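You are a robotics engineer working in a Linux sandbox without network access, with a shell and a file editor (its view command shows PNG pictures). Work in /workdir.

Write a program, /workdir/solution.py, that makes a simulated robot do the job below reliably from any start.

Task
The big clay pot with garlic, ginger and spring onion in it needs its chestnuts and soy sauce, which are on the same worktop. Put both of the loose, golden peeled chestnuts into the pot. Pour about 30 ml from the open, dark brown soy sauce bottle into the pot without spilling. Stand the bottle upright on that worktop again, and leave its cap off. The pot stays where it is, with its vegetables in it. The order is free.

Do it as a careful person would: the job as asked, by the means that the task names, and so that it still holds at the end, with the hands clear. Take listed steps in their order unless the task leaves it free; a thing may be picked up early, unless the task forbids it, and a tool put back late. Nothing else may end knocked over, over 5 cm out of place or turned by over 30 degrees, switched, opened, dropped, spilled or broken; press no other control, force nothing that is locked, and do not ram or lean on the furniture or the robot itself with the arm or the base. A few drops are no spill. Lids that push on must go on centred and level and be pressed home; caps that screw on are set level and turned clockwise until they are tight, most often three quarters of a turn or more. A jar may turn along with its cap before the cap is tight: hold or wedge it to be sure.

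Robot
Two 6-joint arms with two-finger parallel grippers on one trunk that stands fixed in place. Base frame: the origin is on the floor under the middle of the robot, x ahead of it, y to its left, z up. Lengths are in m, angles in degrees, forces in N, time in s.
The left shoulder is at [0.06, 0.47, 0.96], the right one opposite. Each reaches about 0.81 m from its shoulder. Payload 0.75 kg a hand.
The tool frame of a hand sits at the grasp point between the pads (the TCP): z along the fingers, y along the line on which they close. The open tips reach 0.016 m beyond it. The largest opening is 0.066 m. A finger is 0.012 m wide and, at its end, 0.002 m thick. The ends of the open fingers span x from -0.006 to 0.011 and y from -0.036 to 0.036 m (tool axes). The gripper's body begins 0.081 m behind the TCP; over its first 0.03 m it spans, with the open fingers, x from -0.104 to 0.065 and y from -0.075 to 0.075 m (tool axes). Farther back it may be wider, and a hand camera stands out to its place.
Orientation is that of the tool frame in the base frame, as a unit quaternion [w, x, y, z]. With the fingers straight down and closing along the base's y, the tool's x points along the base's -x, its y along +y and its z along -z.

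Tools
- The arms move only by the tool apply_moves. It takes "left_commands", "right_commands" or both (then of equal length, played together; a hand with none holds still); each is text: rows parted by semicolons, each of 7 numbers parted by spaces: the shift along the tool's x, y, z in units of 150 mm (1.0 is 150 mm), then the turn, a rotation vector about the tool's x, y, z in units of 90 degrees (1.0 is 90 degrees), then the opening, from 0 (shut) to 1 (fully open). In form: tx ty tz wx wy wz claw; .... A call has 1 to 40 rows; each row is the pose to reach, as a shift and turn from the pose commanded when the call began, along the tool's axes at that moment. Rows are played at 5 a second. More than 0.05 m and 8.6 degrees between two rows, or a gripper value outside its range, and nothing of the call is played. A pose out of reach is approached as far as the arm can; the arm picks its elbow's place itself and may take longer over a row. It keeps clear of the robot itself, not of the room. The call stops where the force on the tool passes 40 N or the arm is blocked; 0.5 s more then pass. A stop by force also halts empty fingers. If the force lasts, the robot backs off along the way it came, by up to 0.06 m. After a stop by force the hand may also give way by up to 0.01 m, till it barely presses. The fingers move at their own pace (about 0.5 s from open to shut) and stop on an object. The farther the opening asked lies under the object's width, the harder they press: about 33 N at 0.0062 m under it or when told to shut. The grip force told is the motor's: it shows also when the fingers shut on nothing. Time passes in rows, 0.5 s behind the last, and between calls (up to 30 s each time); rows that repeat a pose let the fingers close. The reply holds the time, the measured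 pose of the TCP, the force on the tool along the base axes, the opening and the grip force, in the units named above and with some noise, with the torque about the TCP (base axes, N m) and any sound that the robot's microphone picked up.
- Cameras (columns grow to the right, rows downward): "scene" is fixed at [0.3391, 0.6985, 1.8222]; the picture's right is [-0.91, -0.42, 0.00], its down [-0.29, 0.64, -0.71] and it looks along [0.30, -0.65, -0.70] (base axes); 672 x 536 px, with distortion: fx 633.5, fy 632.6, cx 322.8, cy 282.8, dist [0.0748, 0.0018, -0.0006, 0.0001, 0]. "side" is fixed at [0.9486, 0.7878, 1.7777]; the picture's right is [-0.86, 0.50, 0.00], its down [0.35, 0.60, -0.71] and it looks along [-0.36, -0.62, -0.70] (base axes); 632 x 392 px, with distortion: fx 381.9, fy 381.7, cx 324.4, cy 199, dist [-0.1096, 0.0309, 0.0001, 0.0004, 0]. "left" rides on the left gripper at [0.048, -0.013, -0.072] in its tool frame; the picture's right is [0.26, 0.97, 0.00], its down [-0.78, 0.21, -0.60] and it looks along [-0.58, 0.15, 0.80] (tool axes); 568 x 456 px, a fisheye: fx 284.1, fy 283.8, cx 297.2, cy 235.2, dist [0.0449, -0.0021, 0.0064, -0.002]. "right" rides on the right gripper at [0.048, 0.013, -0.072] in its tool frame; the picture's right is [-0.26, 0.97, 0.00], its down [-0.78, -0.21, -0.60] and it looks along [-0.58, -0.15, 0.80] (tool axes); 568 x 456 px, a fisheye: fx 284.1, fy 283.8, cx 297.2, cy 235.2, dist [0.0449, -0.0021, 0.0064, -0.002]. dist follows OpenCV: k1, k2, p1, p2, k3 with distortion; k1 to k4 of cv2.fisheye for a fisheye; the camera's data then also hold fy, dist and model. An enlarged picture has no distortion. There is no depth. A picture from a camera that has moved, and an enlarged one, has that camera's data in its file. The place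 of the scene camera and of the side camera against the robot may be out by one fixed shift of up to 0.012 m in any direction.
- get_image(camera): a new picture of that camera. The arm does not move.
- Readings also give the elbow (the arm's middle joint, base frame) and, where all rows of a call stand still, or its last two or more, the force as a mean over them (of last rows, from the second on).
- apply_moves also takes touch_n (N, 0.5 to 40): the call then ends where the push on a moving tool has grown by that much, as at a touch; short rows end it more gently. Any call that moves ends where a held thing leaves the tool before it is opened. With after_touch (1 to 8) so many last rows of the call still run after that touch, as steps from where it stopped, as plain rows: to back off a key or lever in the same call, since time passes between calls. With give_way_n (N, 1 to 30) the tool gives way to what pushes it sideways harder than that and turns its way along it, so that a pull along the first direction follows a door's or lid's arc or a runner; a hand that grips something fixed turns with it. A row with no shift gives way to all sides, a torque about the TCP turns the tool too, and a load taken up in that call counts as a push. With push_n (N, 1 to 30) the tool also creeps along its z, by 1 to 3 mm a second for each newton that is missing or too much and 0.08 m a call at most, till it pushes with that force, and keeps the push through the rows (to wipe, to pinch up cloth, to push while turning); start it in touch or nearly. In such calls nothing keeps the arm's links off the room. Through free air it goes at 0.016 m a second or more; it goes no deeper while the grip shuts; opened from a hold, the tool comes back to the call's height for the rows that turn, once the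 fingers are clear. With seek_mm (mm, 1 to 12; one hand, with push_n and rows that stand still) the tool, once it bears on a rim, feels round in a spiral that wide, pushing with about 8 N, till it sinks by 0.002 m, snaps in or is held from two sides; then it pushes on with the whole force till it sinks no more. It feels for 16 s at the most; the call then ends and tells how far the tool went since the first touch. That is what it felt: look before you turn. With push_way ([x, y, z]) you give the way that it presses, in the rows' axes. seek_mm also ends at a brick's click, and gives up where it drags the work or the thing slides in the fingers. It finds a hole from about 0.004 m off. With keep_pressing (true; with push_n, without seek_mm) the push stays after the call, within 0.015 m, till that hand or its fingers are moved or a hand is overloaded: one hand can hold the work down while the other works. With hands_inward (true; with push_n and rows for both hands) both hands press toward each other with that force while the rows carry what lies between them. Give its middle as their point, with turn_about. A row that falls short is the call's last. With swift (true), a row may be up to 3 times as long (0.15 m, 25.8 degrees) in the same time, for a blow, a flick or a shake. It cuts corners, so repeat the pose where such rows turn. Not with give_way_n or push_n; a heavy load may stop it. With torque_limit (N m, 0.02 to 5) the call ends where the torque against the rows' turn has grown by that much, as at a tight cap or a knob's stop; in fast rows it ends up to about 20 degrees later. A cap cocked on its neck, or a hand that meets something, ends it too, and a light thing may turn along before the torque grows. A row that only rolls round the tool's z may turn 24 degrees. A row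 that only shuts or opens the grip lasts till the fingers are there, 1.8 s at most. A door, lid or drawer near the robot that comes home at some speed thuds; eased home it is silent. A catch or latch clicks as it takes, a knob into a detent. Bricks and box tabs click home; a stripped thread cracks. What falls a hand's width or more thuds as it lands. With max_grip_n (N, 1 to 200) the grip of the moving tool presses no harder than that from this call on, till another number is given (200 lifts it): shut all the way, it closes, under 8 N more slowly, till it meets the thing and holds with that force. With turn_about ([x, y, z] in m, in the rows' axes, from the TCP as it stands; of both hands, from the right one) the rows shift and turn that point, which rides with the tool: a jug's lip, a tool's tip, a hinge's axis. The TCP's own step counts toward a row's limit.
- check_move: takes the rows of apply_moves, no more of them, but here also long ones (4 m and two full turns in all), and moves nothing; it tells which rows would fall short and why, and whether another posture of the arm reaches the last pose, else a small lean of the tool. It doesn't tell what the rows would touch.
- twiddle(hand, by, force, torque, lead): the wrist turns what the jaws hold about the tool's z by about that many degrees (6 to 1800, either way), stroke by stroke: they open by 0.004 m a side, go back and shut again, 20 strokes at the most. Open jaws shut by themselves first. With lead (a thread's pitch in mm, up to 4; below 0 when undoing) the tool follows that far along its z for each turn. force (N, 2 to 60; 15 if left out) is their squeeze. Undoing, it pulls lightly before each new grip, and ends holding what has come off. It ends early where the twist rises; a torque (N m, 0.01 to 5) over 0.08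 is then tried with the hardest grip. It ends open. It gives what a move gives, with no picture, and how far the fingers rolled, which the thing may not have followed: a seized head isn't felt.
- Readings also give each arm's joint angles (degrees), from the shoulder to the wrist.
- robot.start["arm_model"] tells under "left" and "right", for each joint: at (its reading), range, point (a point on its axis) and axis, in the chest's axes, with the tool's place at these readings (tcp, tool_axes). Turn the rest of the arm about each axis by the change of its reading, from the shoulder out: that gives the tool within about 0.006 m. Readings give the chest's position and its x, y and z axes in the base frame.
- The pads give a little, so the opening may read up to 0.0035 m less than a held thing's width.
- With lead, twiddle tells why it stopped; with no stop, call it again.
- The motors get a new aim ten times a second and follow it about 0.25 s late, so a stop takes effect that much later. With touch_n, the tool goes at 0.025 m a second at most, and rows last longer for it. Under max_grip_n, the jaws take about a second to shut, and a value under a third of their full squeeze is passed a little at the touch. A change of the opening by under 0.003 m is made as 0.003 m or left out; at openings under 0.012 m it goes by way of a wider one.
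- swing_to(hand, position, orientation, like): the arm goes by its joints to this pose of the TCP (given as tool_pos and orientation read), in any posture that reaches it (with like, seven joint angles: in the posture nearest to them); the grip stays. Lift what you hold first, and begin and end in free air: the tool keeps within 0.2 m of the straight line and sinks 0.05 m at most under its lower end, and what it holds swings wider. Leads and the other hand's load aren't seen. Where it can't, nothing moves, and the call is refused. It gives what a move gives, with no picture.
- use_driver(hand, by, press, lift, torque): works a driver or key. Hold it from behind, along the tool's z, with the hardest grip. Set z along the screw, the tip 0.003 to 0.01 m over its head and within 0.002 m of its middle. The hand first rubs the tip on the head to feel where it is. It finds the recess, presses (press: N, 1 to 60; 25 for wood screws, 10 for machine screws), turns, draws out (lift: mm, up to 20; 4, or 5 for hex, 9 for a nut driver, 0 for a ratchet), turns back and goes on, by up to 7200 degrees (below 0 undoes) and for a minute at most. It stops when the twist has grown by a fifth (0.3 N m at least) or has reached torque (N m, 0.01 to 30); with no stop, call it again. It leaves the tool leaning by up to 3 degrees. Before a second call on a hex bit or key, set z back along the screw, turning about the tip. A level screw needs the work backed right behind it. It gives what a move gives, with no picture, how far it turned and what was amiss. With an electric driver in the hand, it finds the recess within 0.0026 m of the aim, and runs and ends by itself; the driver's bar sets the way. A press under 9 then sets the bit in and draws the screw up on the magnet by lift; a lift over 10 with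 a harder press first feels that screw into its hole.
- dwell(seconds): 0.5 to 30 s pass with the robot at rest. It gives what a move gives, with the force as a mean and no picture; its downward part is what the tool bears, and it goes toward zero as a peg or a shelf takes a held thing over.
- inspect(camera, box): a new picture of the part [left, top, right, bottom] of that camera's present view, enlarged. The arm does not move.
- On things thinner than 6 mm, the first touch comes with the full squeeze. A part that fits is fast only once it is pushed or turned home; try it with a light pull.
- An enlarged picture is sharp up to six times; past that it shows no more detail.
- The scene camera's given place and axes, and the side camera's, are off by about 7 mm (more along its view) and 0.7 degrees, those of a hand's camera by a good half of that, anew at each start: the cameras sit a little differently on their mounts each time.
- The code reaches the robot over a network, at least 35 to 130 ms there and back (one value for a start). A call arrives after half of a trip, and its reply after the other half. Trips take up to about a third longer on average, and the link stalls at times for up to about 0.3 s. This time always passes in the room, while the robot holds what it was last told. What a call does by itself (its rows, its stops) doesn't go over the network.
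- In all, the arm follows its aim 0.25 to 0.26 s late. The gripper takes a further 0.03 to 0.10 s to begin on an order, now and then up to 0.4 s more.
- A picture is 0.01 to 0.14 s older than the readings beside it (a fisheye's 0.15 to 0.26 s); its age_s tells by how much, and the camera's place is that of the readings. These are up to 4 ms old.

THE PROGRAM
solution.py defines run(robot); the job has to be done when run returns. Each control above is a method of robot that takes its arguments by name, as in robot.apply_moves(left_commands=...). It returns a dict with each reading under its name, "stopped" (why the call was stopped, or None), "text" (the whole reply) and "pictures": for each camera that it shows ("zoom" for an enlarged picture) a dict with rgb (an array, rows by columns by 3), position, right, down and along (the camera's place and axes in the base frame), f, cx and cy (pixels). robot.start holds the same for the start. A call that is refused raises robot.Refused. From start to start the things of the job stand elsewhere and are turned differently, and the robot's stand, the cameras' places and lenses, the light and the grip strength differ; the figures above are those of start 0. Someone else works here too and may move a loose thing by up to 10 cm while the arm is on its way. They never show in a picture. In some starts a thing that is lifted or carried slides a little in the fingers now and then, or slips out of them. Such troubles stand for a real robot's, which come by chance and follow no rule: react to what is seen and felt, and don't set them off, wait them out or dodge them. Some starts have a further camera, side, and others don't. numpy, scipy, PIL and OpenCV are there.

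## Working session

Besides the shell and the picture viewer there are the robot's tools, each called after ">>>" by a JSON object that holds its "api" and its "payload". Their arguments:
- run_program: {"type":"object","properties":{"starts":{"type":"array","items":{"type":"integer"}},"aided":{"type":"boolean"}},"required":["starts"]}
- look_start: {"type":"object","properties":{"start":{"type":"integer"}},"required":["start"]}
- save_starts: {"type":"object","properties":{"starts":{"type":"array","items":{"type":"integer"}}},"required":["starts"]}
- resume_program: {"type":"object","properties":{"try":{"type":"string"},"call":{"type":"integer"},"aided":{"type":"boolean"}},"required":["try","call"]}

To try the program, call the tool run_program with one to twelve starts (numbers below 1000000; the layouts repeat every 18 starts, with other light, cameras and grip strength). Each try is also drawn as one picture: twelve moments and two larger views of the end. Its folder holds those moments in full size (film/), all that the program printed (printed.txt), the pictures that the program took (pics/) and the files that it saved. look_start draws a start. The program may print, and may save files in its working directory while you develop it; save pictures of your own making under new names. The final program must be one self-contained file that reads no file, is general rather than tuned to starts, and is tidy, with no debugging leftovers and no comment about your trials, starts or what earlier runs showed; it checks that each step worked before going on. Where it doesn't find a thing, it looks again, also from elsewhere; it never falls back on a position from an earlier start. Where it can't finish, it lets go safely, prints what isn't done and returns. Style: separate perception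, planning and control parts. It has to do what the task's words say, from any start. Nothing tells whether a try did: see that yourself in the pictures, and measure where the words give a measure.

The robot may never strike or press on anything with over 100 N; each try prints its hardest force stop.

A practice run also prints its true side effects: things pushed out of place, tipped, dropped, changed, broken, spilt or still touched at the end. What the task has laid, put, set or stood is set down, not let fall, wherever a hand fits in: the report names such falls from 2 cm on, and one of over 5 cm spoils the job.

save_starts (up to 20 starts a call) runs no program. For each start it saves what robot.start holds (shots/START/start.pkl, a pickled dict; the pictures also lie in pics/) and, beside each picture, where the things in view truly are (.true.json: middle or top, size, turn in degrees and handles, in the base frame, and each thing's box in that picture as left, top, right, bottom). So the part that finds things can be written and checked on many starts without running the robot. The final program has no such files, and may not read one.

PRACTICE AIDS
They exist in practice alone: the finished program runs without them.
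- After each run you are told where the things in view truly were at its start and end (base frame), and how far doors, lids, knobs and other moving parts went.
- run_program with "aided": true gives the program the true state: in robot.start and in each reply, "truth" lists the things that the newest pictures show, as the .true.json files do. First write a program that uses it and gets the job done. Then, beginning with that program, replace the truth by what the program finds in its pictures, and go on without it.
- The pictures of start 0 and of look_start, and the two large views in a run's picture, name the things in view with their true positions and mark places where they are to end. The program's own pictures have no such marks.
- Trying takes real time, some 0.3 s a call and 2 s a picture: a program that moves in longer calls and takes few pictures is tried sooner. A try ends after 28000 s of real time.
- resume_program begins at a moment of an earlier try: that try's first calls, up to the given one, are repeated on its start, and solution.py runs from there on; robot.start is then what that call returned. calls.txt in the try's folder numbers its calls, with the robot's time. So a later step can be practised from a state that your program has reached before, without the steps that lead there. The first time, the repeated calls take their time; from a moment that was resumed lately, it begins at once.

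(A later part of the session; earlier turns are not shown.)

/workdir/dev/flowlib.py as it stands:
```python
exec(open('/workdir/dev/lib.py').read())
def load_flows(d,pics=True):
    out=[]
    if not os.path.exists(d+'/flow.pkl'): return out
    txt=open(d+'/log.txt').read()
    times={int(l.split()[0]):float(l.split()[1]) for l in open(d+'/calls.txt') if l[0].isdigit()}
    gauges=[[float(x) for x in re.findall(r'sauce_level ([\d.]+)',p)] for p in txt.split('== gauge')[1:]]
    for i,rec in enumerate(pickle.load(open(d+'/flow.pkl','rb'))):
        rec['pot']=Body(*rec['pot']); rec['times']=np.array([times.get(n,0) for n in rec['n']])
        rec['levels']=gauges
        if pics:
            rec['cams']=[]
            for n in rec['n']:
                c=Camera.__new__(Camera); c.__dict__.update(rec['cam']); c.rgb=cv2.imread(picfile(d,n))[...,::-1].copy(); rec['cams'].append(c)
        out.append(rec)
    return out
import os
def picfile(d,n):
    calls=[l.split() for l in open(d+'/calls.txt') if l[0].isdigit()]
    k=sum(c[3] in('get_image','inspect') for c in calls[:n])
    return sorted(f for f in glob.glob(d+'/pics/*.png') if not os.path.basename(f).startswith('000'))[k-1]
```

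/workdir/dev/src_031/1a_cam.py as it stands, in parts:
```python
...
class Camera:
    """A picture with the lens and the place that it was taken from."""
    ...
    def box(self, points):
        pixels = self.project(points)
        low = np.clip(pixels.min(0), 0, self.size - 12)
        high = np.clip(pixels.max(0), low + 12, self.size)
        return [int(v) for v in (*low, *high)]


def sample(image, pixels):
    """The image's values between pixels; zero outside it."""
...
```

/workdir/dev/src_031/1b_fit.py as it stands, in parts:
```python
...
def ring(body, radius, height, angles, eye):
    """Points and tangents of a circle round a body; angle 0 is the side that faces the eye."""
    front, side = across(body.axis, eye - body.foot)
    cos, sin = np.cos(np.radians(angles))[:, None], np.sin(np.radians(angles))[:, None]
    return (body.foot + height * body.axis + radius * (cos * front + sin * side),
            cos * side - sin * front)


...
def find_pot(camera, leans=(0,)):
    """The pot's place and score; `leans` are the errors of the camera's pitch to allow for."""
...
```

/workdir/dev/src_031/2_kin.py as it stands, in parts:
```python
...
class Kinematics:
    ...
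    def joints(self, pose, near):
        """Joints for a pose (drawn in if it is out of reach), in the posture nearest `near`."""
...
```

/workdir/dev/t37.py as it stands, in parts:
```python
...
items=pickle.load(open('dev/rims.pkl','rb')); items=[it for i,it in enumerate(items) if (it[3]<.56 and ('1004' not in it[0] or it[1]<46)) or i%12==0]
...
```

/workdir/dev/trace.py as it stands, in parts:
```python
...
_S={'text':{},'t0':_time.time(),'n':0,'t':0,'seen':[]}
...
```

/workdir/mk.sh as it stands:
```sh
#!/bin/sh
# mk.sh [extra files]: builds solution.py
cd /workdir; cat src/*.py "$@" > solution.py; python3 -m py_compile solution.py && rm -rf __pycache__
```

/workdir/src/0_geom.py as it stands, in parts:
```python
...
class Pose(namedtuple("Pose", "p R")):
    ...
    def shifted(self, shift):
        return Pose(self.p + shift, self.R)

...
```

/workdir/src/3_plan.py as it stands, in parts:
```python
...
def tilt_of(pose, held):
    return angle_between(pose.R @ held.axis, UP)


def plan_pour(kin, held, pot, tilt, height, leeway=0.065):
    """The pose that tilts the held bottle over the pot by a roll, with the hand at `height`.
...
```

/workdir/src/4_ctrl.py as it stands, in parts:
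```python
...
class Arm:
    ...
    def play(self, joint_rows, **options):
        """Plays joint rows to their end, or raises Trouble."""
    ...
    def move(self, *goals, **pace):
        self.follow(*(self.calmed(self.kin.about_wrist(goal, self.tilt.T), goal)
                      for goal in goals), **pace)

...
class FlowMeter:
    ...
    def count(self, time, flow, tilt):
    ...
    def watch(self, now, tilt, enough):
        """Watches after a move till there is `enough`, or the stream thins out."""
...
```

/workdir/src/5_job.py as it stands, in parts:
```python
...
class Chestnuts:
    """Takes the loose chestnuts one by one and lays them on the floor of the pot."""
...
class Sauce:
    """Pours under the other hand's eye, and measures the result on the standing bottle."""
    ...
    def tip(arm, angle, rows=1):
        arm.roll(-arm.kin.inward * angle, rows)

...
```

```bash
cd /workdir && diff -r dev/src_031 src; cat dev/hop5.py; cat dev/trace.py; cat dev/t54.py
```

```text
diff -r dev/src_031/0_geom.py src/0_geom.py
6a7
> import re
diff -r dev/src_031/1c_find.py src/1c_find.py
36,44c36,46
<     edges, found = Edges(camera), []
<     pinch = held.foot + held.axis * grip_height(held)
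<     heights = np.arange(0.04, 0.175, 0.0025)
<     for angle in np.radians(np.arange(-27, 28, 3)):
<         axis = turn([0, angle, 0]) @ held.axis
<         for height in heights:
<             found.append(Body(pose.to_base(pinch - axis * height), pose.R @ axis))
<     shifts = np.outer([-0.008, -0.004, 0, 0.004, 0.008], pose.R[:, 2])
<     bottle, score = best_bottle(edges, found, shifts, 4)
---
>     edges = Edges(camera)
>     as_before = Body(pose.to_base(held.foot), pose.R @ held.axis)
>     fits = [edges.fit_body(bottle_outline, as_before, 0.08, REACHES[2:])]
>     if fits[0][1] < 0.62:
>         pinch = held.foot + held.axis * grip_height(held)
>         axes = [turn([0, angle, 0]) @ held.axis for angle in np.radians(np.arange(-27, 28, 3))]
>         guesses = [Body(pose.to_base(pinch - axis * height), pose.R @ axis)
>                    for axis in axes for height in np.arange(0.04, 0.175, 0.0025)]
>         shifts = np.outer([-0.008, -0.004, 0, 0.004, 0.008], pose.R[:, 2])
>         fits.append(best_bottle(edges, guesses, shifts, 4))
>     bottle, score = max(fits, key=lambda item: item[1])
diff -r dev/src_031/3_plan.py src/3_plan.py
62c62
< def plan_nut_grasp(kin, nut, opening, others, pot):
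---
> def plan_nut_grasp(kin, nut, opening, others, pot, steepest):
66c66
<         for pitch in range(70, 34, -5):
---
>         for pitch in range(steepest, 34, -5):
202a203,208
> 
> 
> def plan_return(kin, held, pot, pose, grip):
>     """Poses that right the bottle and take it back over its place, raised by the arm's sag."""
>     way = [plan_pour(kin, held, pot, 50, 0.23, 0.09)] if tilt_of(pose, held) > 55 else []
>     return [goal.shifted(UP * 0.03) for goal in way + [plan_carry(kin, grip.pose)]]
diff -r dev/src_031/4_ctrl.py src/4_ctrl.py
7a8,9
>     FELL_SHORT = "fell short of a pose"
> 
41a44,49
>     def adopt_short_row(self, before, row, missing):
>         """A row that falls short ends its call and leaves the command part of the way there."""
>         length = np.linalg.norm(self.kin.pose(row).p - self.kin.pose(before).p)
>         self.q = row + (before - row) * missing / max(length, missing, 1e-6)
>         self.aim = self.kin.pose(self.q)
> 
54a63,66
>             short = re.search(r"row (\d+):.*?short by ([\d.]+) m", reply["text"])
>             if short:
>                 self.adopt_short_row(*[self.q, *batch][int(short[1]) - 1:][:2], float(short[2]))
>                 return self.FELL_SHORT
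65c77,78
<             if "force" not in stopped or self.q_read[2] > np.radians(55):
---
>             friction = "force" in stopped and self.q_read[2] < np.radians(55)
>             if not friction and stopped != self.FELL_SHORT:
68,69c81,83
<             rejoin = self.kin.path(self.q, [self.kin.pose(joint_rows[nearest])], 0.008, 3.0)
<             joint_rows = [*rejoin, *joint_rows[nearest + 1:]]
---
>             onward = min(nearest + (0 if friction else 2), len(joint_rows) - 1)
>             rejoin = self.kin.path(self.q, [self.kin.pose(joint_rows[onward])], 0.008, 3.0)
>             joint_rows = [*rejoin, *joint_rows[onward + 1:]]
105c119
<         for _ in range(24):
---
>         for _ in range(8):
109,110c123,125
<             aim = self.correction(goal, 0.5) if above > 0.008 else self.aim
<             self.follow(Pose(at_height(aim.p, self.aim.p[2] - 0.007), aim.R), step=0.008)
---
>             aim = self.correction(goal, 0.7) if above > 0.008 else self.aim
>             depth = min(self.reading.p[2] - above - 0.011, self.aim.p[2] - 0.006)
>             self.follow(Pose(at_height(aim.p, depth), aim.R), step=0.008)
167a183
>     LAST_DROPS = 2.0                       # ml that leave the neck while it is tipped back
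215c231,232
<             self.amount = 0.4 * self.seen + 0.6 * self.drained[self.brim] + flow * self.STOP_TIME
---
>             self.amount = (0.4 * self.seen + 0.6 * self.drained[self.brim]
>                            + flow * self.STOP_TIME + self.LAST_DROPS * self.running)
diff -r dev/src_031/5_job.py src/5_job.py
95a96,97
>         self.setbacks = 0
>         self.fallen_in = 0                 # how many slipped from the fingers over the pot
100a103
>             holder = next(filter(self.holds, arms), None)
102d104
<                 holder = next((arm for arm in arms if self.holds(arm)), None)
106c108
<                         break
---
>                         return self.undone(len(self.spots) + self.fallen_in)
111a114,115
>                 self.setbacks += 1
>                 self.fallen_in += holder is not None and self.empty_over_pot()
117,118c121,131
<         missing = NUTS - len(self.spots)
<         return ["%d chestnut(s) still to be laid in the pot" % missing] if missing > 0 else []
---
>         return self.undone(len(self.spots))
> 
>     @staticmethod
>     def undone(in_pot):
>         return ["%d chestnut(s) still to be laid in the pot" % (NUTS - in_pot)] * (in_pot < NUTS)
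> 
>     def empty_over_pot(self):
>         """Whether no hand holds a chestnut, though one is shut over the pot's opening."""
>         return not any(map(self.holds, self.worktop.arms)) and any(
>             arm.opening == 0 and np.linalg.norm((arm.pose.p - arm.pot.foot)[:2]) < RIM_RADIUS
>             for arm in self.worktop.arms if arm.pot)
152,153c165,166
<     @staticmethod
<     def grasp_axes(arm, nut, nuts):
---
>     def grasp_axes(self, arm, nut, nuts):
>         """After every second setback the hand comes at another slant, for another view."""
155c168,169
<         return plan_nut_grasp(arm.kin, nut, NUT_OPENING, others, arm.pot)
---
>         steepest = (70, 55, 45)[self.setbacks // 2 % 3]
>         return plan_nut_grasp(arm.kin, nut, NUT_OPENING, others, arm.pot, steepest)
426,427d439
<         if self.holds(arm) and tilt_of(arm.pose, self.held) > 55:
<             arm.settle(plan_pour(arm.kin, self.held, arm.pot, 50, 0.23, 0.09), 0.02, 1)
430c442
<             arm.settle(plan_carry(arm.kin, grip.pose), 0.02, 2)
---
>             arm.move(*plan_return(arm.kin, self.held, arm.pot, arm.pose, grip))
432c444
<             arm.settle(plan_stand(arm.kin, self.held, grip).shifted(UP * 0.055), 0.01, 1)
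---
>             arm.move(plan_stand(arm.kin, self.held, grip).shifted(UP * 0.035), step=0.025)
436,437c448,449
<             if arm.pose.p[2] > down.p[2] + 0.03:
<                 arm.settle(down.shifted(UP * 0.022), 0.005, 2, step=0.008)
---
>             if arm.pose.p[2] > down.p[2] + 0.045:
>                 arm.move(down.shifted(UP * 0.028), step=0.008)


# ---- experiment: what makes the vegetables hop ----
import os as _os
_plan_pour0=plan_pour
def plan_pour(kin, held, pot, tilt, height, leeway=0.065):
    v=_S['V']; ahead=heading(kin.azimuth(pot.foot))
    if tilt>60: height+=v.get('dz',0)
    pose=_plan_pour0(kin, held, pot, tilt, height, leeway)
    if 'short' in v and tilt>60:
        pose=_plan_pour0(kin, held, Body(pot.foot-ahead*(v['short']-.035)+np.cross(UP,ahead)*v.get('left',0),UP), tilt, height, leeway)
    return pose
def _dose(self, arm, meter, steepest):
    v=_S['V']; R=arm.robot; rec=_S['rec']=dict(v=v,rows=[],cam=_S['cam'],pot=tuple(_S['pot']))
    rec['mouth']=arm.pose.to_base(self.held.foot+self.held.axis*BOTTLE_HEIGHT)-arm.pot.foot
    def note(r,V):
        _S['quiet']=True; z=R.inspect(camera=_S['cam'],box=_S['box']); _S['quiet']=False
        rec['rows'].append(dict(t=r['t'],V=V,n=_S['n'],thud=r['text'].count('thud'),things=[(t['name'],t['centre']) for t in z.get('truth',[]) if t['name'][:3] in('gar','gin','spr')]))
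        return r['t']
    note(arm.reply,0)
    for _ in range(40):
        tilt=tilt_of(arm.pose,self.held); meter.watch(arm.reply['t'],tilt,6)
        if meter.running: break
        self.tip(arm,.5)
    brim,V,t=meter.brims[meter.brim],meter.drained[meter.brim],meter.times[-1]
    for _ in range(150):
        flow=(14.5*(tilt-brim)-V)/3
        if V+flow*.55>v['ml']: break
        old=tilt
        if flow<v['steady']: self.tip(arm,v['step']); r=arm.reply; tilt=tilt_of(arm.pose,self.held)
        else: r=R.dwell(seconds=.5)
        dt=r['t']-t; V+=max(14.5*((tilt+old)/2-brim)-V,0)*(1-np.exp(-dt/3)); t=note(r,V)
    self.tip(arm,-8); note(arm.reply,V); rec['back']=len(rec['rows'])
    for k in range(14): note(R.dwell(seconds=.5 if k<10 else 1.5),V)
    meter.amount=30; _pk.dump(rec,open('hop5.pkl','wb'))
Sauce.dose=_dose
DOSE_SLACK=25
_park=Worktop.park
def _park2(self):
    rec=_S.get('rec')
    if rec:
        R=self.arms[0].robot; z=R.inspect(camera=_S['cam'],box=_S['box']); rec['rows'].append(dict(t=_S['last']['t'],V=0,n=_S['n'],thud=0,things=[]))
        rec['poured']=_S['sauce'].poured; _pk.dump(rec,open('hop5.pkl','wb'))
Worktop.park=_park2
_run5=run
def run(robot):
    fixed=[(n,Camera(p)) for n,p in robot.start['pictures'].items() if n in('scene','side')]
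    (pot,score),name,cam=max([(find_pot(c),n,c) for n,c in fixed],key=lambda x:x[0][1]+.2*(x[1]=='scene'))
    _S.update(cam=name,pot=pot,box=cam.box(ring(pot,.135,.04,np.arange(0,360,10),cam.position)[0]))
    b=np.array([t['centre'][:2] for t in robot.start['truth'] if t['name']=='soy sauce bottle'][0])
    layout=min(BOTTLES,key=lambda k:np.linalg.norm(b-BOTTLES[k])); key=TABLE[layout]
    _S['V']=dict(dict(ml=30,steady=1.9,step=.5),**VARIANTS[key],key=key); print('layout',layout,key)
    _run5(robot)


# ---- development tracing (not part of the solution) ----
import time as _time, re as _re
_S={'text':{},'t0':_time.time(),'n':0,'t':0,'seen':[]}
def _fmt(x):
    if isinstance(x,Body): return 'Body(%s ax %s)'%(np.round(x.foot,4),np.round(np.degrees(x.axis[:2]),1)) if x.axis[2]>.9 else 'Body(%s %s)'%(np.round(x.foot,4),np.round(x.axis,3))
    if isinstance(x,Pose): return 'Pose(%s y%.0f p%.0f)'%(np.round(x.p,4),bearing(x.R[:,2]),np.degrees(np.arcsin(-x.R[2,2])))
    if isinstance(x,Blob): return 'Blob(%s %s)'%(np.round(x.radii,4),x.clean)
    if isinstance(x,(tuple,list)): return '('+', '.join(_fmt(v) for v in x)+')'
    if isinstance(x,np.ndarray) and x.shape==(3,3): return 'axes(y%.0f p%.0f)'%(bearing(x[:,2]),np.degrees(np.arcsin(-x[2,2])))
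    if isinstance(x,(np.ndarray,float,np.floating)): return str(np.round(x,4))
    if isinstance(x,Arm): return x.side
    if isinstance(x,Camera): return 'cam'
    return str(x)
def log(*a):
    with open('log.txt','a') as f: f.write(' '.join(_fmt(x) for x in a)+'\n')
def _wrap(name):
    f=globals()[name]
    def g(*a,**k):
        t=_time.process_time(); r=f(*a,**k); log('   ',name,r,'(%.1fs)'%(_time.process_time()-t) if _time.process_time()-t>.5 else ''); return r
    globals()[name]=g
for _n in 'refind_pot refind_held find_pot find_bottle refind_bottle sauce_level mount_error find_nuts locate_nut nut_blob plan_nut_release plan_bottle_grasp'.split(): _wrap(_n)
def _wrapm(cls,name,enter=True,leave=False):
    f=getattr(cls,name)
    def g(self,*a,**k):
        if enter: log('==',name,*[x for x in a if not isinstance(x,list)][:4],'wall %d'%(_time.time()-_S['t0']))
        r=f(self,*a,**k)
        if leave: log('   ',name,'->',r)
        return r
    setattr(cls,name,g)
for _c,_ns in ((Worktop,'survey park'),(Chestnuts,'pick take hand_over lay_down let_go'),(Sauce,'gauge serve grasp lift pour stand')):
    for _n in _ns.split(): _wrapm(_c,_n)
import pickle as _pk
_sw,_th,_up=StreamWatch.__init__,StreamWatch.flow,FlowMeter.watch
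def _sw2(self,camera,pot,spot):
    _sw(self,camera,pot,spot); _S.setdefault('flows',[]).append(dict(pot=tuple(pot),spot=spot,cam=dict(camera.__dict__,rgb=None),n=[_S['n']],t=[],tilt=[],m=[]))
def _th2(self,camera):
    r=_th(self,camera); f=_S['flows'][-1]; f['n'].append(_S['n']); f['m'].append(r); return r
def _up2(self,time,*most):
    f=_S['flows'][-1]; k=len(f['m']); f.setdefault('k',[]).append(k); _S['quiet']=True; _up(self,time,*most); r=self.amount; _S['quiet']=False; f['t'].append(time); f['tilt'].append(_S['T']); f['total']=_S['sauce'].poured
    log('    seen %.1f model %.1f'%(self.seen,self.drained[self.brim]),'burst %.1f max %.2f n%d poured %.1f'%(r,max(f['m'][k:]),len(f['m'])-k,_S['sauce'].poured),'veg z',_S.pop('vz','')); f['times']=self.times; _pk.dump(_S['flows'],open('flow.pkl','wb'))
StreamWatch.__init__,StreamWatch.flow,FlowMeter.watch=_sw2,_th2,_up2
_lev=Arm.level
def _level(self,body,camera):
    r=_lev(self,body,camera); log('    level',self,r,'tilt',np.round(np.degrees(Rotation.from_matrix(self.tilt).as_rotvec()),1),'in tool',np.round(self.pose.to_tool(r.foot+UP*.078)*1000,1)); return r
Arm.level=_level
_tilt_of=tilt_of
_play=Arm.send
def _p(self,rows,**k):
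    try: return _play(self,rows,**k)
    finally:
        if _S.get('sauce') and _S['sauce'].held: _S['T']=tilt_of(self.pose,_S['sauce'].held)
        r=_S['last']; e=np.degrees(Rotation.from_matrix(self.aim.R.T@self.reading.R).as_rotvec())
        log(' #%d t%.1f'%(_S['n'],r['t']),self.side[0],'n%d'%len(rows),self.pose,'err',np.round((self.reading.p-self.aim.p)*1000),np.round(e,1),'F',np.round(r[self.side+'_contact_force']),'w',self.width,'g%.0f'%r[self.side+'_gripper_force'],'q',np.round(np.degrees(self.q_read)).astype(int),*(['T%.2f'%tilt_of(self.pose,_S['sauce'].held)] if _S.get('sauce') and _S['sauce'].held and _S['sauce'].holds(self) else []),r['stopped'] or '')
Arm.send=_p
class _Robot:
    def __init__(s,r): s._r=r; s.start=r.start; s.Refused=r.Refused
    def __getattr__(s,n):
        f=getattr(s._r,n)
        def g(**k):
            r=f(**k); _S['n']+=1; _S['last']=r if 't' in r else _S.get('last')
            if n in('get_image','inspect'):
                tr=[(t['name'][:9],t['centre'],t.get('tilt','')) for t in r.get('truth',[]) if t["name"] in("peeled chestnut","soy sauce bottle","clay pot")]
                for t in r.get('truth',[]):
                    if t['name'][:3] in('gar','gin','spr'): _S['vz']=max(_S.get('vz',0),t['centre'][2])
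                new=[t for t in tr if t not in _S['seen']]; _S['seen']+=new
                if not _S.get('quiet'): log(' #%d'%_S['n'],n,k.get('camera'),*([str(new).replace("'","")] if new else []))
            else:
                extra=[l for l in r['text'].split('\n') if l.strip() and not _re.match(r'(t|left_[a-z_ ]+|right_[a-z_ ]+|chest [a-z]+): |\w+ joints allow',l)]
                extra=[l[:300] for l in extra if _S['text'].setdefault(_re.sub(r'[-0-9.]+','',l),[]).append(1) or len(_S['text'][_re.sub(r'[-0-9.]+','',l)])<7]
                if extra: log('   TEXT',*extra)
            return r
        return g
_si=Sauce.__init__
def _si2(self,w): _si(self,w); _S['sauce']=self
Sauce.__init__=_si2
_run=run
_print=print
def print(*a): log('PRINT',*a); _print(*a)
def run(robot):
    try: _run(_Robot(robot))
    except Exception as e:
        import traceback; log(traceback.format_exc()); _print('CRASH',repr(e))
import sys,glob,pickle,numpy as np,re
from scipy.optimize import linear_sum_assignment as lsa
for f in sorted(glob.glob('runs/*/hop.pkl')):
    r=pickle.load(open(f,'rb')); prev=None; out=[]
    for t,what,things in r['rows']:
        P=[(n,np.array(c)) for n,c,_ in things if n[:3] in('gar','gin','spr')]
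        s=''
        if prev and P:
            C=np.array([[np.linalg.norm(a[1]-b[1])+(a[0]!=b[0]) for b in P] for a in prev]); i,j=lsa(C); dd=np.sort(C[i,j]); dd=dd[dd<1]
            m=dd[-1]*1000 if len(dd) else 0; s='%d'%round(m) if m>=.5 else '.'
            if max(p[1][2] for p in P)>.95: s+='^'
        if what!='w': s=' <%s>'%what+s
        out.append(s); prev=P or prev
    print(f[5:-8],'v',r['v'],len(prev or []),' '.join(out).replace('. .','..').replace('. .','..')[:600]); print('   ',re.findall(r'SOUND ([\d.]+)',open(f[:-7]+'log.txt').read()), r['rows'][0][0])
```

```bash
cd /workdir && cat dev/table.py; cat dev/nopour.py; cat dev/h5.py; cat dev/hop3.py; cat dev/t62.py; ls runs | tail -60; cat src/2_kin.py
```

```text
BOTTLES={0:[0.661,-0.32],1:[0.533,-0.24],2:[0.617,-0.33],3:[0.669,-0.192],4:[0.559,-0.244],5:[0.683,-0.241],6:[0.522,-0.208],7:[0.537,-0.219],8:[0.638,-0.184],9:[0.627,-0.248],10:[0.665,-0.223],11:[0.608,-0.247],12:[0.592,-0.208],13:[0.633,-0.329],14:[0.562,-0.298],15:[0.527,-0.268],16:[0.578,-0.208],17:[0.537,-0.216]}
VARIANTS=dict(A={},SW=dict(steady=.6,step=.3,short=.095),F=dict(steady=7,step=1.5),L=dict(ml=22))
TABLE={4:'A',9:'A',5:'SW',10:'SW',6:'F',11:'F',7:'L',12:'L',17:'L'}

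# ---- development only: everything but the pour ----
class FlowMeter:
    amount=30.0
    def __init__(s,*a): pass
Sauce.tip=staticmethod(lambda *a,**k:None)
Sauce.dose=lambda *a:None
_gauge=Sauce.gauge
Sauce.gauge=lambda s,arm,bottle:(s.see(arm,bottle,.03)[0] if 0 else bottle,None) if s.poured>20 else _gauge(s,arm,bottle)
import pickle,sys,glob,re,numpy as np
from scipy.optimize import linear_sum_assignment as lsa
for d in sorted(sum([glob.glob('/workdir/runs/'+a+'*') for a in sys.argv[1:]],[])):
    try: r=pickle.load(open(d+'/hop.pkl','rb'))
    except Exception: continue
    rows=r['rows']; txt=open(d+'/log.txt').read(); V=re.findall(r'about (\d+) ml',txt)
    ts=np.array([x[0] or np.nan for x in rows]); ok=~np.isnan(ts); ts=np.interp(np.arange(len(ts)),np.nonzero(ok)[0],ts[ok])
    prev=None; last=-9; s=''; tot=0; n=0; zmax=0
    for t,(tt,w,things) in zip(ts,rows):
        v=[(nme,np.array(c)) for nme,c,_ in things if nme[:3] in ('gar','gin','spr')]
        zmax=max([zmax]+[c[2] for _,c in v])
        if w!='w': s+={'t':'^','b':'<','e':''}[w[0]]
        if t-last<.78: continue
        last=t
        if prev and v:
            # only pieces that stay listed: nearest-neighbour moves below 45 mm count, swaps of the list's tail do not
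            C=np.array([[np.linalg.norm(a[1]-b[1])+(a[0]!=b[0]) for b in prev[:9]] for a in v]); mv=C.min(0); m=np.minimum(mv,.03).sum()*1000
            s+='.' if m<5 else str(min(9,int(m//10))); tot+=m*(m>=5); n+=m>=5
        prev=v or prev
    print(d[14:],V,'n',n,'tot %.0f'%tot,'zmax %.0f'%((zmax-.91)*1000),'thuds',txt.count('SOUND'),s[-75:])

import pickle
plan_stream_view=lambda kin,pot: plan_pot_view(kin,pot,.2)
def _pour(self, arm, watcher):
    R=arm.robot._r; rec=dict(v=0,rows=[],filled=self.filled); _S['rec']=rec
    brim = tilt_keeping(self.filled)
    arm.settle(plan_pour(arm.kin, self.held, arm.pot, 55, 0.22), 0.02, 1)
    goal = plan_pour(arm.kin, self.held, arm.pot, brim - 10, 0.18)
    arm.settle(goal, 0.006, 3, step=0.01); self.check_held(arm); wide=watcher.look(); box=ring(watcher.pot,.13,.05,np.arange(0,360,10),wide.position)[0]; watcher.enlarge(wide,box)
    def note(r,what):
        [log('SOUND',r.get('t'),l) for l in r['text'].split('\n') if 'heard' in l]
        rec['rows'].append((r.get('t'),what,[(t['name'],t['centre'],t.get('tilt')) for t in r.get('truth',[]) if t['name'][:3] in('gar','gin','spr','cla','soy')]))
    def wait(n):
        for _ in range(n): note(R.check_move(right_commands='0 0 0 0 0 0 0'),'w')
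    tilt=self.tip(arm,brim+1-tilt_of(arm.pose,self.held),rows=10); note(arm.reply,'tip %.2f'%(tilt-brim))
    while tilt<brim+3.2:
        before=tilt; tilt=self.tip(arm,.5); note(arm.reply,'tip %.2f'%(tilt-brim)); wait(25)
    wait(25); self.tip(arm,-8); note(arm.reply,'back'); wait(220); note(R.dwell(seconds=.5),'end'); watcher.enlarge(wide,box)
    pickle.dump(rec,open('hop.pkl','wb'))
    raise KeyboardInterrupt
Sauce.pour=_pour
Sauce.stand=lambda *a:None
Chestnuts.do=lambda s:[]
_run2=run
def run(robot):
    try: _run2(robot)
    except KeyboardInterrupt: pass
exec(open('/workdir/dev/t56.py').read().split("res=[]")[0])
for d in sorted(glob.glob('runs/031*')):
    r=pickle.load(open(d+'/hop5.pkl','rb')); pot=Body(*r['pot']); prev=None; s=[]
    tb=r['rows'][r['back']-1]['t']
    for i,row in enumerate(r['rows']):
        m,_=green(picfile(d,row['n']),pot)
        a=0 if prev is None else (m>cv2.dilate(prev,np.ones((5,5),np.uint8))).sum()/10; prev=m
        s.append('%.1f:%d%s'%(row['t']-tb,a,'(%d)'%row['V'] if i<r['back'] else ''))
    print(d[5:],r['v']['key'],'%.0f'%r['poured'],' '.join(s[1:]))
027_start2009
027_start2010
027_start2011
028_start2012
028_start2013
028_start2014
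028_start2015
028_start2016
028_start2017
028_start2018
028_start2019
028_start2020
028_start2021
028_start2022
028_start2023
029_start2024
029_start2035
029_start2037
029_start2042
029_start2055
029_start2073
030_start3000
030_start3001
030_start3002
030_start3003
030_start3004
030_start3005
030_start3006
030_start3007
030_start3008
030_start3009
030_start3010
030_start3011
031_start4000
031_start4001
031_start4002
031_start4003
031_start4005
031_start4006
031_start4007
031_start4008
031_start4018
031_start4019
031_start4020
031_start4021
032_start4021
032_start4039
032_start4040
032_start4041
032_start4042
032_start4043
032_start4044
032_start4045
032_start4046
032_start4047
032_start4048
032_start4049
033_start1
033_start4
034_start4
# ======================================================================================
# Planning
# ======================================================================================

class Kinematics:
    """An arm as base turn, shoulder, elbow and a three-axis wrist (radians)."""

    UPPER, OFFSET, FORE, HAND = 0.3, 0.06, 0.3, 0.2
    STRETCH = 0.604                        # farthest that the wrist is sent from the shoulder
    FAR, EASY = 0.597, 0.58                # the same, with a little and with ample room for sag

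    def __init__(self, start, side):
        self.side = side
        self.inward = 1 if side == "right" else -1     # the way to turn toward the other arm
        self.shoulder = (np.array(start["chest position"])
                         + np.array(start["arm_model"][side]["point"][1]) @ start["chest axes"])

    def azimuth(self, p):
        return bearing(p - self.shoulder)

    def extension(self, pose):
        return np.linalg.norm(pose.backed(self.HAND).p - self.shoulder)

    def about_wrist(self, pose, rotation):
        axes = rotation @ pose.R
        return Pose(pose.p + self.HAND * (axes[:, 2] - pose.R[:, 2]), axes)

    def swivel(self, pose):
        """By how much a tool points aside from straight away from the shoulder."""
        return bearing(pose.R[:, 2]) - self.azimuth(pose.p)

    def in_plane(self, p, pitch, roll=0.0):
        """A pose whose tool points straight away from the shoulder."""
        return Pose(np.asarray(p, float), tool_axes(self.azimuth(p), pitch, roll))

    def steepest(self, p, most=70, limit=EASY):
        """The in-plane pose at p with the greatest pitch that the arm reaches."""
        for pitch in range(most, 0, -1):
            if self.extension(self.in_plane(p, pitch)) < limit:
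                break
        return self.in_plane(p, pitch)

    def joints(self, pose, near):
        """Joints for a pose (drawn in if it is out of reach), in the posture nearest `near`."""
        wrist = pose.backed(self.HAND).p - self.shoulder
        upper, fore = np.hypot(self.OFFSET, self.UPPER), self.FORE
        span = min(np.linalg.norm(wrist), self.STRETCH)
        bend = np.arccos((span ** 2 - upper ** 2 - fore ** 2) / (2 * upper * fore))
        lean = (np.arctan2(np.hypot(*wrist[:2]), wrist[2])
                - np.arctan2(fore * np.sin(bend), upper + fore * np.cos(bend)))
        base, crook = np.arctan2(wrist[1], wrist[0]), np.arctan2(self.OFFSET, self.UPPER)
        forearm = Rotation.from_euler("ZY", [base, lean + bend])
        with warnings.catch_warnings():
            warnings.simplefilter("ignore")
            a, b, c = (forearm.inv() * Rotation.from_matrix(pose.R)).as_euler("ZYZ")
        wrists = [np.array([a, b, c]),
                  np.array([a - np.copysign(np.pi, a), -b, c - np.copysign(np.pi, c)])]
        nearest = min(wrists, key=lambda w: np.abs(w - near[3:]).sum())
        return np.r_[base, lean - crook, bend + crook, nearest]

    def pose(self, q):
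        upper = Rotation.from_euler("ZY", q[:2])
        fore = Rotation.from_euler("ZY", [q[0], q[1] + q[2]])
        axes = (fore * Rotation.from_euler("ZYZ", q[3:])).as_matrix()
        return Pose(self.shoulder + upper.apply([self.OFFSET, 0, self.UPPER])
                    + fore.apply([0, 0, self.FORE]) + axes[:, 2] * self.HAND, axes)

    def path(self, q, goals, step, swing):
        """Joint rows through the goals: at most `step` and `swing` a row, eased at both ends."""
        knots, rows = [q], [0.0]
        for goal in goals:
            knots.append(self.joints(goal, knots[-1]))
            fine = [self.pose(k) for k in np.linspace(knots[-2], knots[-1], 7)]
            need = max(max(np.linalg.norm(b.p - a.p) / step,
                           Rotation.from_matrix(a.R.T @ b.R).magnitude() / np.radians(swing))
                       for a, b in zip(fine, fine[1:])) * 6
            joint_need = np.abs(knots[-1] - knots[-2]).max() / np.radians(10)
            rows.append(rows[-1] + max(need, joint_need, 1e-6))
        speeds = np.ones(int(np.ceil(rows[-1])) + (2 if rows[-1] > 1 else 0))
        if len(speeds) > 2:
            speeds[[0, -1]] = 0.4
        marks = np.cumsum(speeds) / speeds.sum() * rows[-1]
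        return np.array([np.interp(marks, rows, column) for column in np.array(knots).T]).T
```

```bash
cd /workdir && cat > dev/hop6.py <<'EOF'


# ---- experiment: does the bottle's speed make the vegetables hop ----
import random as _rnd
def _dose(self, arm, meter, steepest):
    R=arm.robot; rec=_S['rec']=dict(rows=[],cam=_S['cam'],pot=tuple(_S['pot']))
    def note(r,what,w0):
        wall=_time.time()-w0
        _S['quiet']=True; z=R.inspect(camera=_S['cam'],box=_S['box']); _S['quiet']=False
        rec['rows'].append(dict(t=r['t'],what=what,wall=wall,n=_S['n'],thud=r['text'].count('thud'),things=[(t['name'],t['centre']) for t in z.get('truth',[]) if t['name'][:3] in('gar','gin','spr')]))
        _pk.dump(rec,open('hop6.pkl','wb'))
    for _ in range(40):
        tilt=tilt_of(arm.pose,self.held); meter.watch(arm.reply['t'],tilt,6)
        if meter.running: break
        self.tip(arm,.5)
    brim,V,t=meter.brims[meter.brim],meter.drained[meter.brim],meter.times[-1]
    for _ in range(150):
        flow=(14.5*(tilt-brim)-V)/3
        if V+flow*.55>29: break
        old=tilt
        if flow<1.9: self.tip(arm,.5); r=arm.reply; tilt=tilt_of(arm.pose,self.held)
        else: r=R.dwell(seconds=.5)
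        dt=r['t']-t; V+=max(14.5*((tilt+old)/2-brim)-V,0)*(1-np.exp(-dt/3)); t=r['t']
    note(r,'poured',_time.time())
    w=_time.time(); self.tip(arm,-8,rows=4); note(arm.reply,'back',w)
    w=_time.time(); arm.move(plan_pour(arm.kin,self.held,arm.pot,55,.26,.09),step=.009,swing=2.0); note(arm.reply,'raise',w)
    rnd=_rnd.Random(int(self.filled*1000) if self.filled else 1); rolled=0; shifted=0
    kinds=['N','R1','R2','R4','T4','T8','T15']
    seq=rnd.sample(kinds,7)+rnd.sample(kinds,7)
    for k in seq:
        w=_time.time()
        if k=='N': arm.play([arm.q]*8)
        elif k[0]=='R':
            a=float(k[1:])*8*(-1 if rolled>-20 else 1); a=min(a,12-rolled); rolled+=a; self.tip(arm,a,rows=8)
        else:
            d=float(k[1:])*.008*(1 if shifted<.06 else -1); shifted+=d
            goal=arm.aim.shifted(np.array([0,-arm.kin.inward*d,0])); q=arm.kin.joints(goal,arm.q)
            arm.play(list(np.linspace(arm.q,q,9)[1:]))
        note(arm.reply,k,w)
    raise KeyboardInterrupt
Sauce.dose=_dose
Sauce.stand=lambda *a:None
Chestnuts.do=lambda s:[]
_tip0=Sauce.tip
Sauce.tip=staticmethod(lambda arm,angle,rows=1: None if angle==-8 and rows==1 else _tip0(arm,angle,rows))
_run5=run
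def run(robot):
    fixed=[(n,Camera(p)) for n,p in robot.start['pictures'].items() if n in('scene','side')]
    (pot,score),name,cam=max([(find_pot(c),n,c) for n,c in fixed],key=lambda x:x[0][1]+.2*(x[1]=='scene'))
    _S.update(cam=name,pot=pot,box=cam.box(ring(pot,.135,.04,np.arange(0,360,10),cam.position)[0]))
    try: _run5(robot)
    except KeyboardInterrupt: pass
EOF
./mk.sh dev/trace.py dev/hop6.py; cat dev/t56.py
```

```text
# activity of the onions in hop5 experiments
exec(open('/workdir/dev/flowlib.py').read())
from scipy.optimize import linear_sum_assignment as lsa
def green(f,pot):
    cam=loadpic(f); g=np.mgrid[140:-140:280j,140:-140:280j].transpose(1,2,0)/1000
    im=sample(cv2.GaussianBlur(cam.rgb,(0,0),1),cam.project(pot.foot+np.dstack([g,np.full((280,280),0.018)]))).astype(np.float32)
    L=np.log(im+8); gr=L[...,1]-L[...,0]; inside=np.hypot(*g.transpose(2,0,1))<.125
    ref=np.median(gr[inside]); m=(gr>ref+.33)&(L[...,1]-L[...,2]>.3)&inside
    return cv2.morphologyEx(m.astype(np.uint8),cv2.MORPH_OPEN,np.ones((3,3),np.uint8)),im
res=[]
if __name__=='__main__':
 for d in sorted(sum([glob.glob('runs/'+a+'*') for a in sys.argv[1:]],[])):
  if not os.path.exists(d+'/hop5.pkl'): print(d,'none'); continue
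  r=pickle.load(open(d+'/hop5.pkl','rb')); pot=Body(*r['pot']); prev=None; act=[]; s=[]
  for i,row in enumerate(r['rows']):
    m,_=green(picfile(d,row['n']),pot)
    a=0 if prev is None else (m>cv2.dilate(prev,np.ones((7,7),np.uint8))).sum()/100; prev=m; act.append(a)
    z=max([c[2] for n,c in row['things']]+[0])
    s.append(('|' if i==r['back']-1 else '')+('%d'%round(a) if a>=.5 else '.')+('^' if z>.95 else '')+'T'*row['thud']+('(%d)'%row['V'] if i<r['back'] and i%4==1 else ''))
  print(d[5:].replace('start',''),r['v']['key'],'%.0f ml'%r.get('poured',0),'mouth',np.round(r['mouth']*1000).astype(int),'act %.0f'%sum(act[:-1]),'dur %.0f'%(r['rows'][r['back']-1]['t']-r['rows'][1]['t']),''.join(x if x=='.' else ' '+x+' ' for x in s).replace('  ',' '))
```

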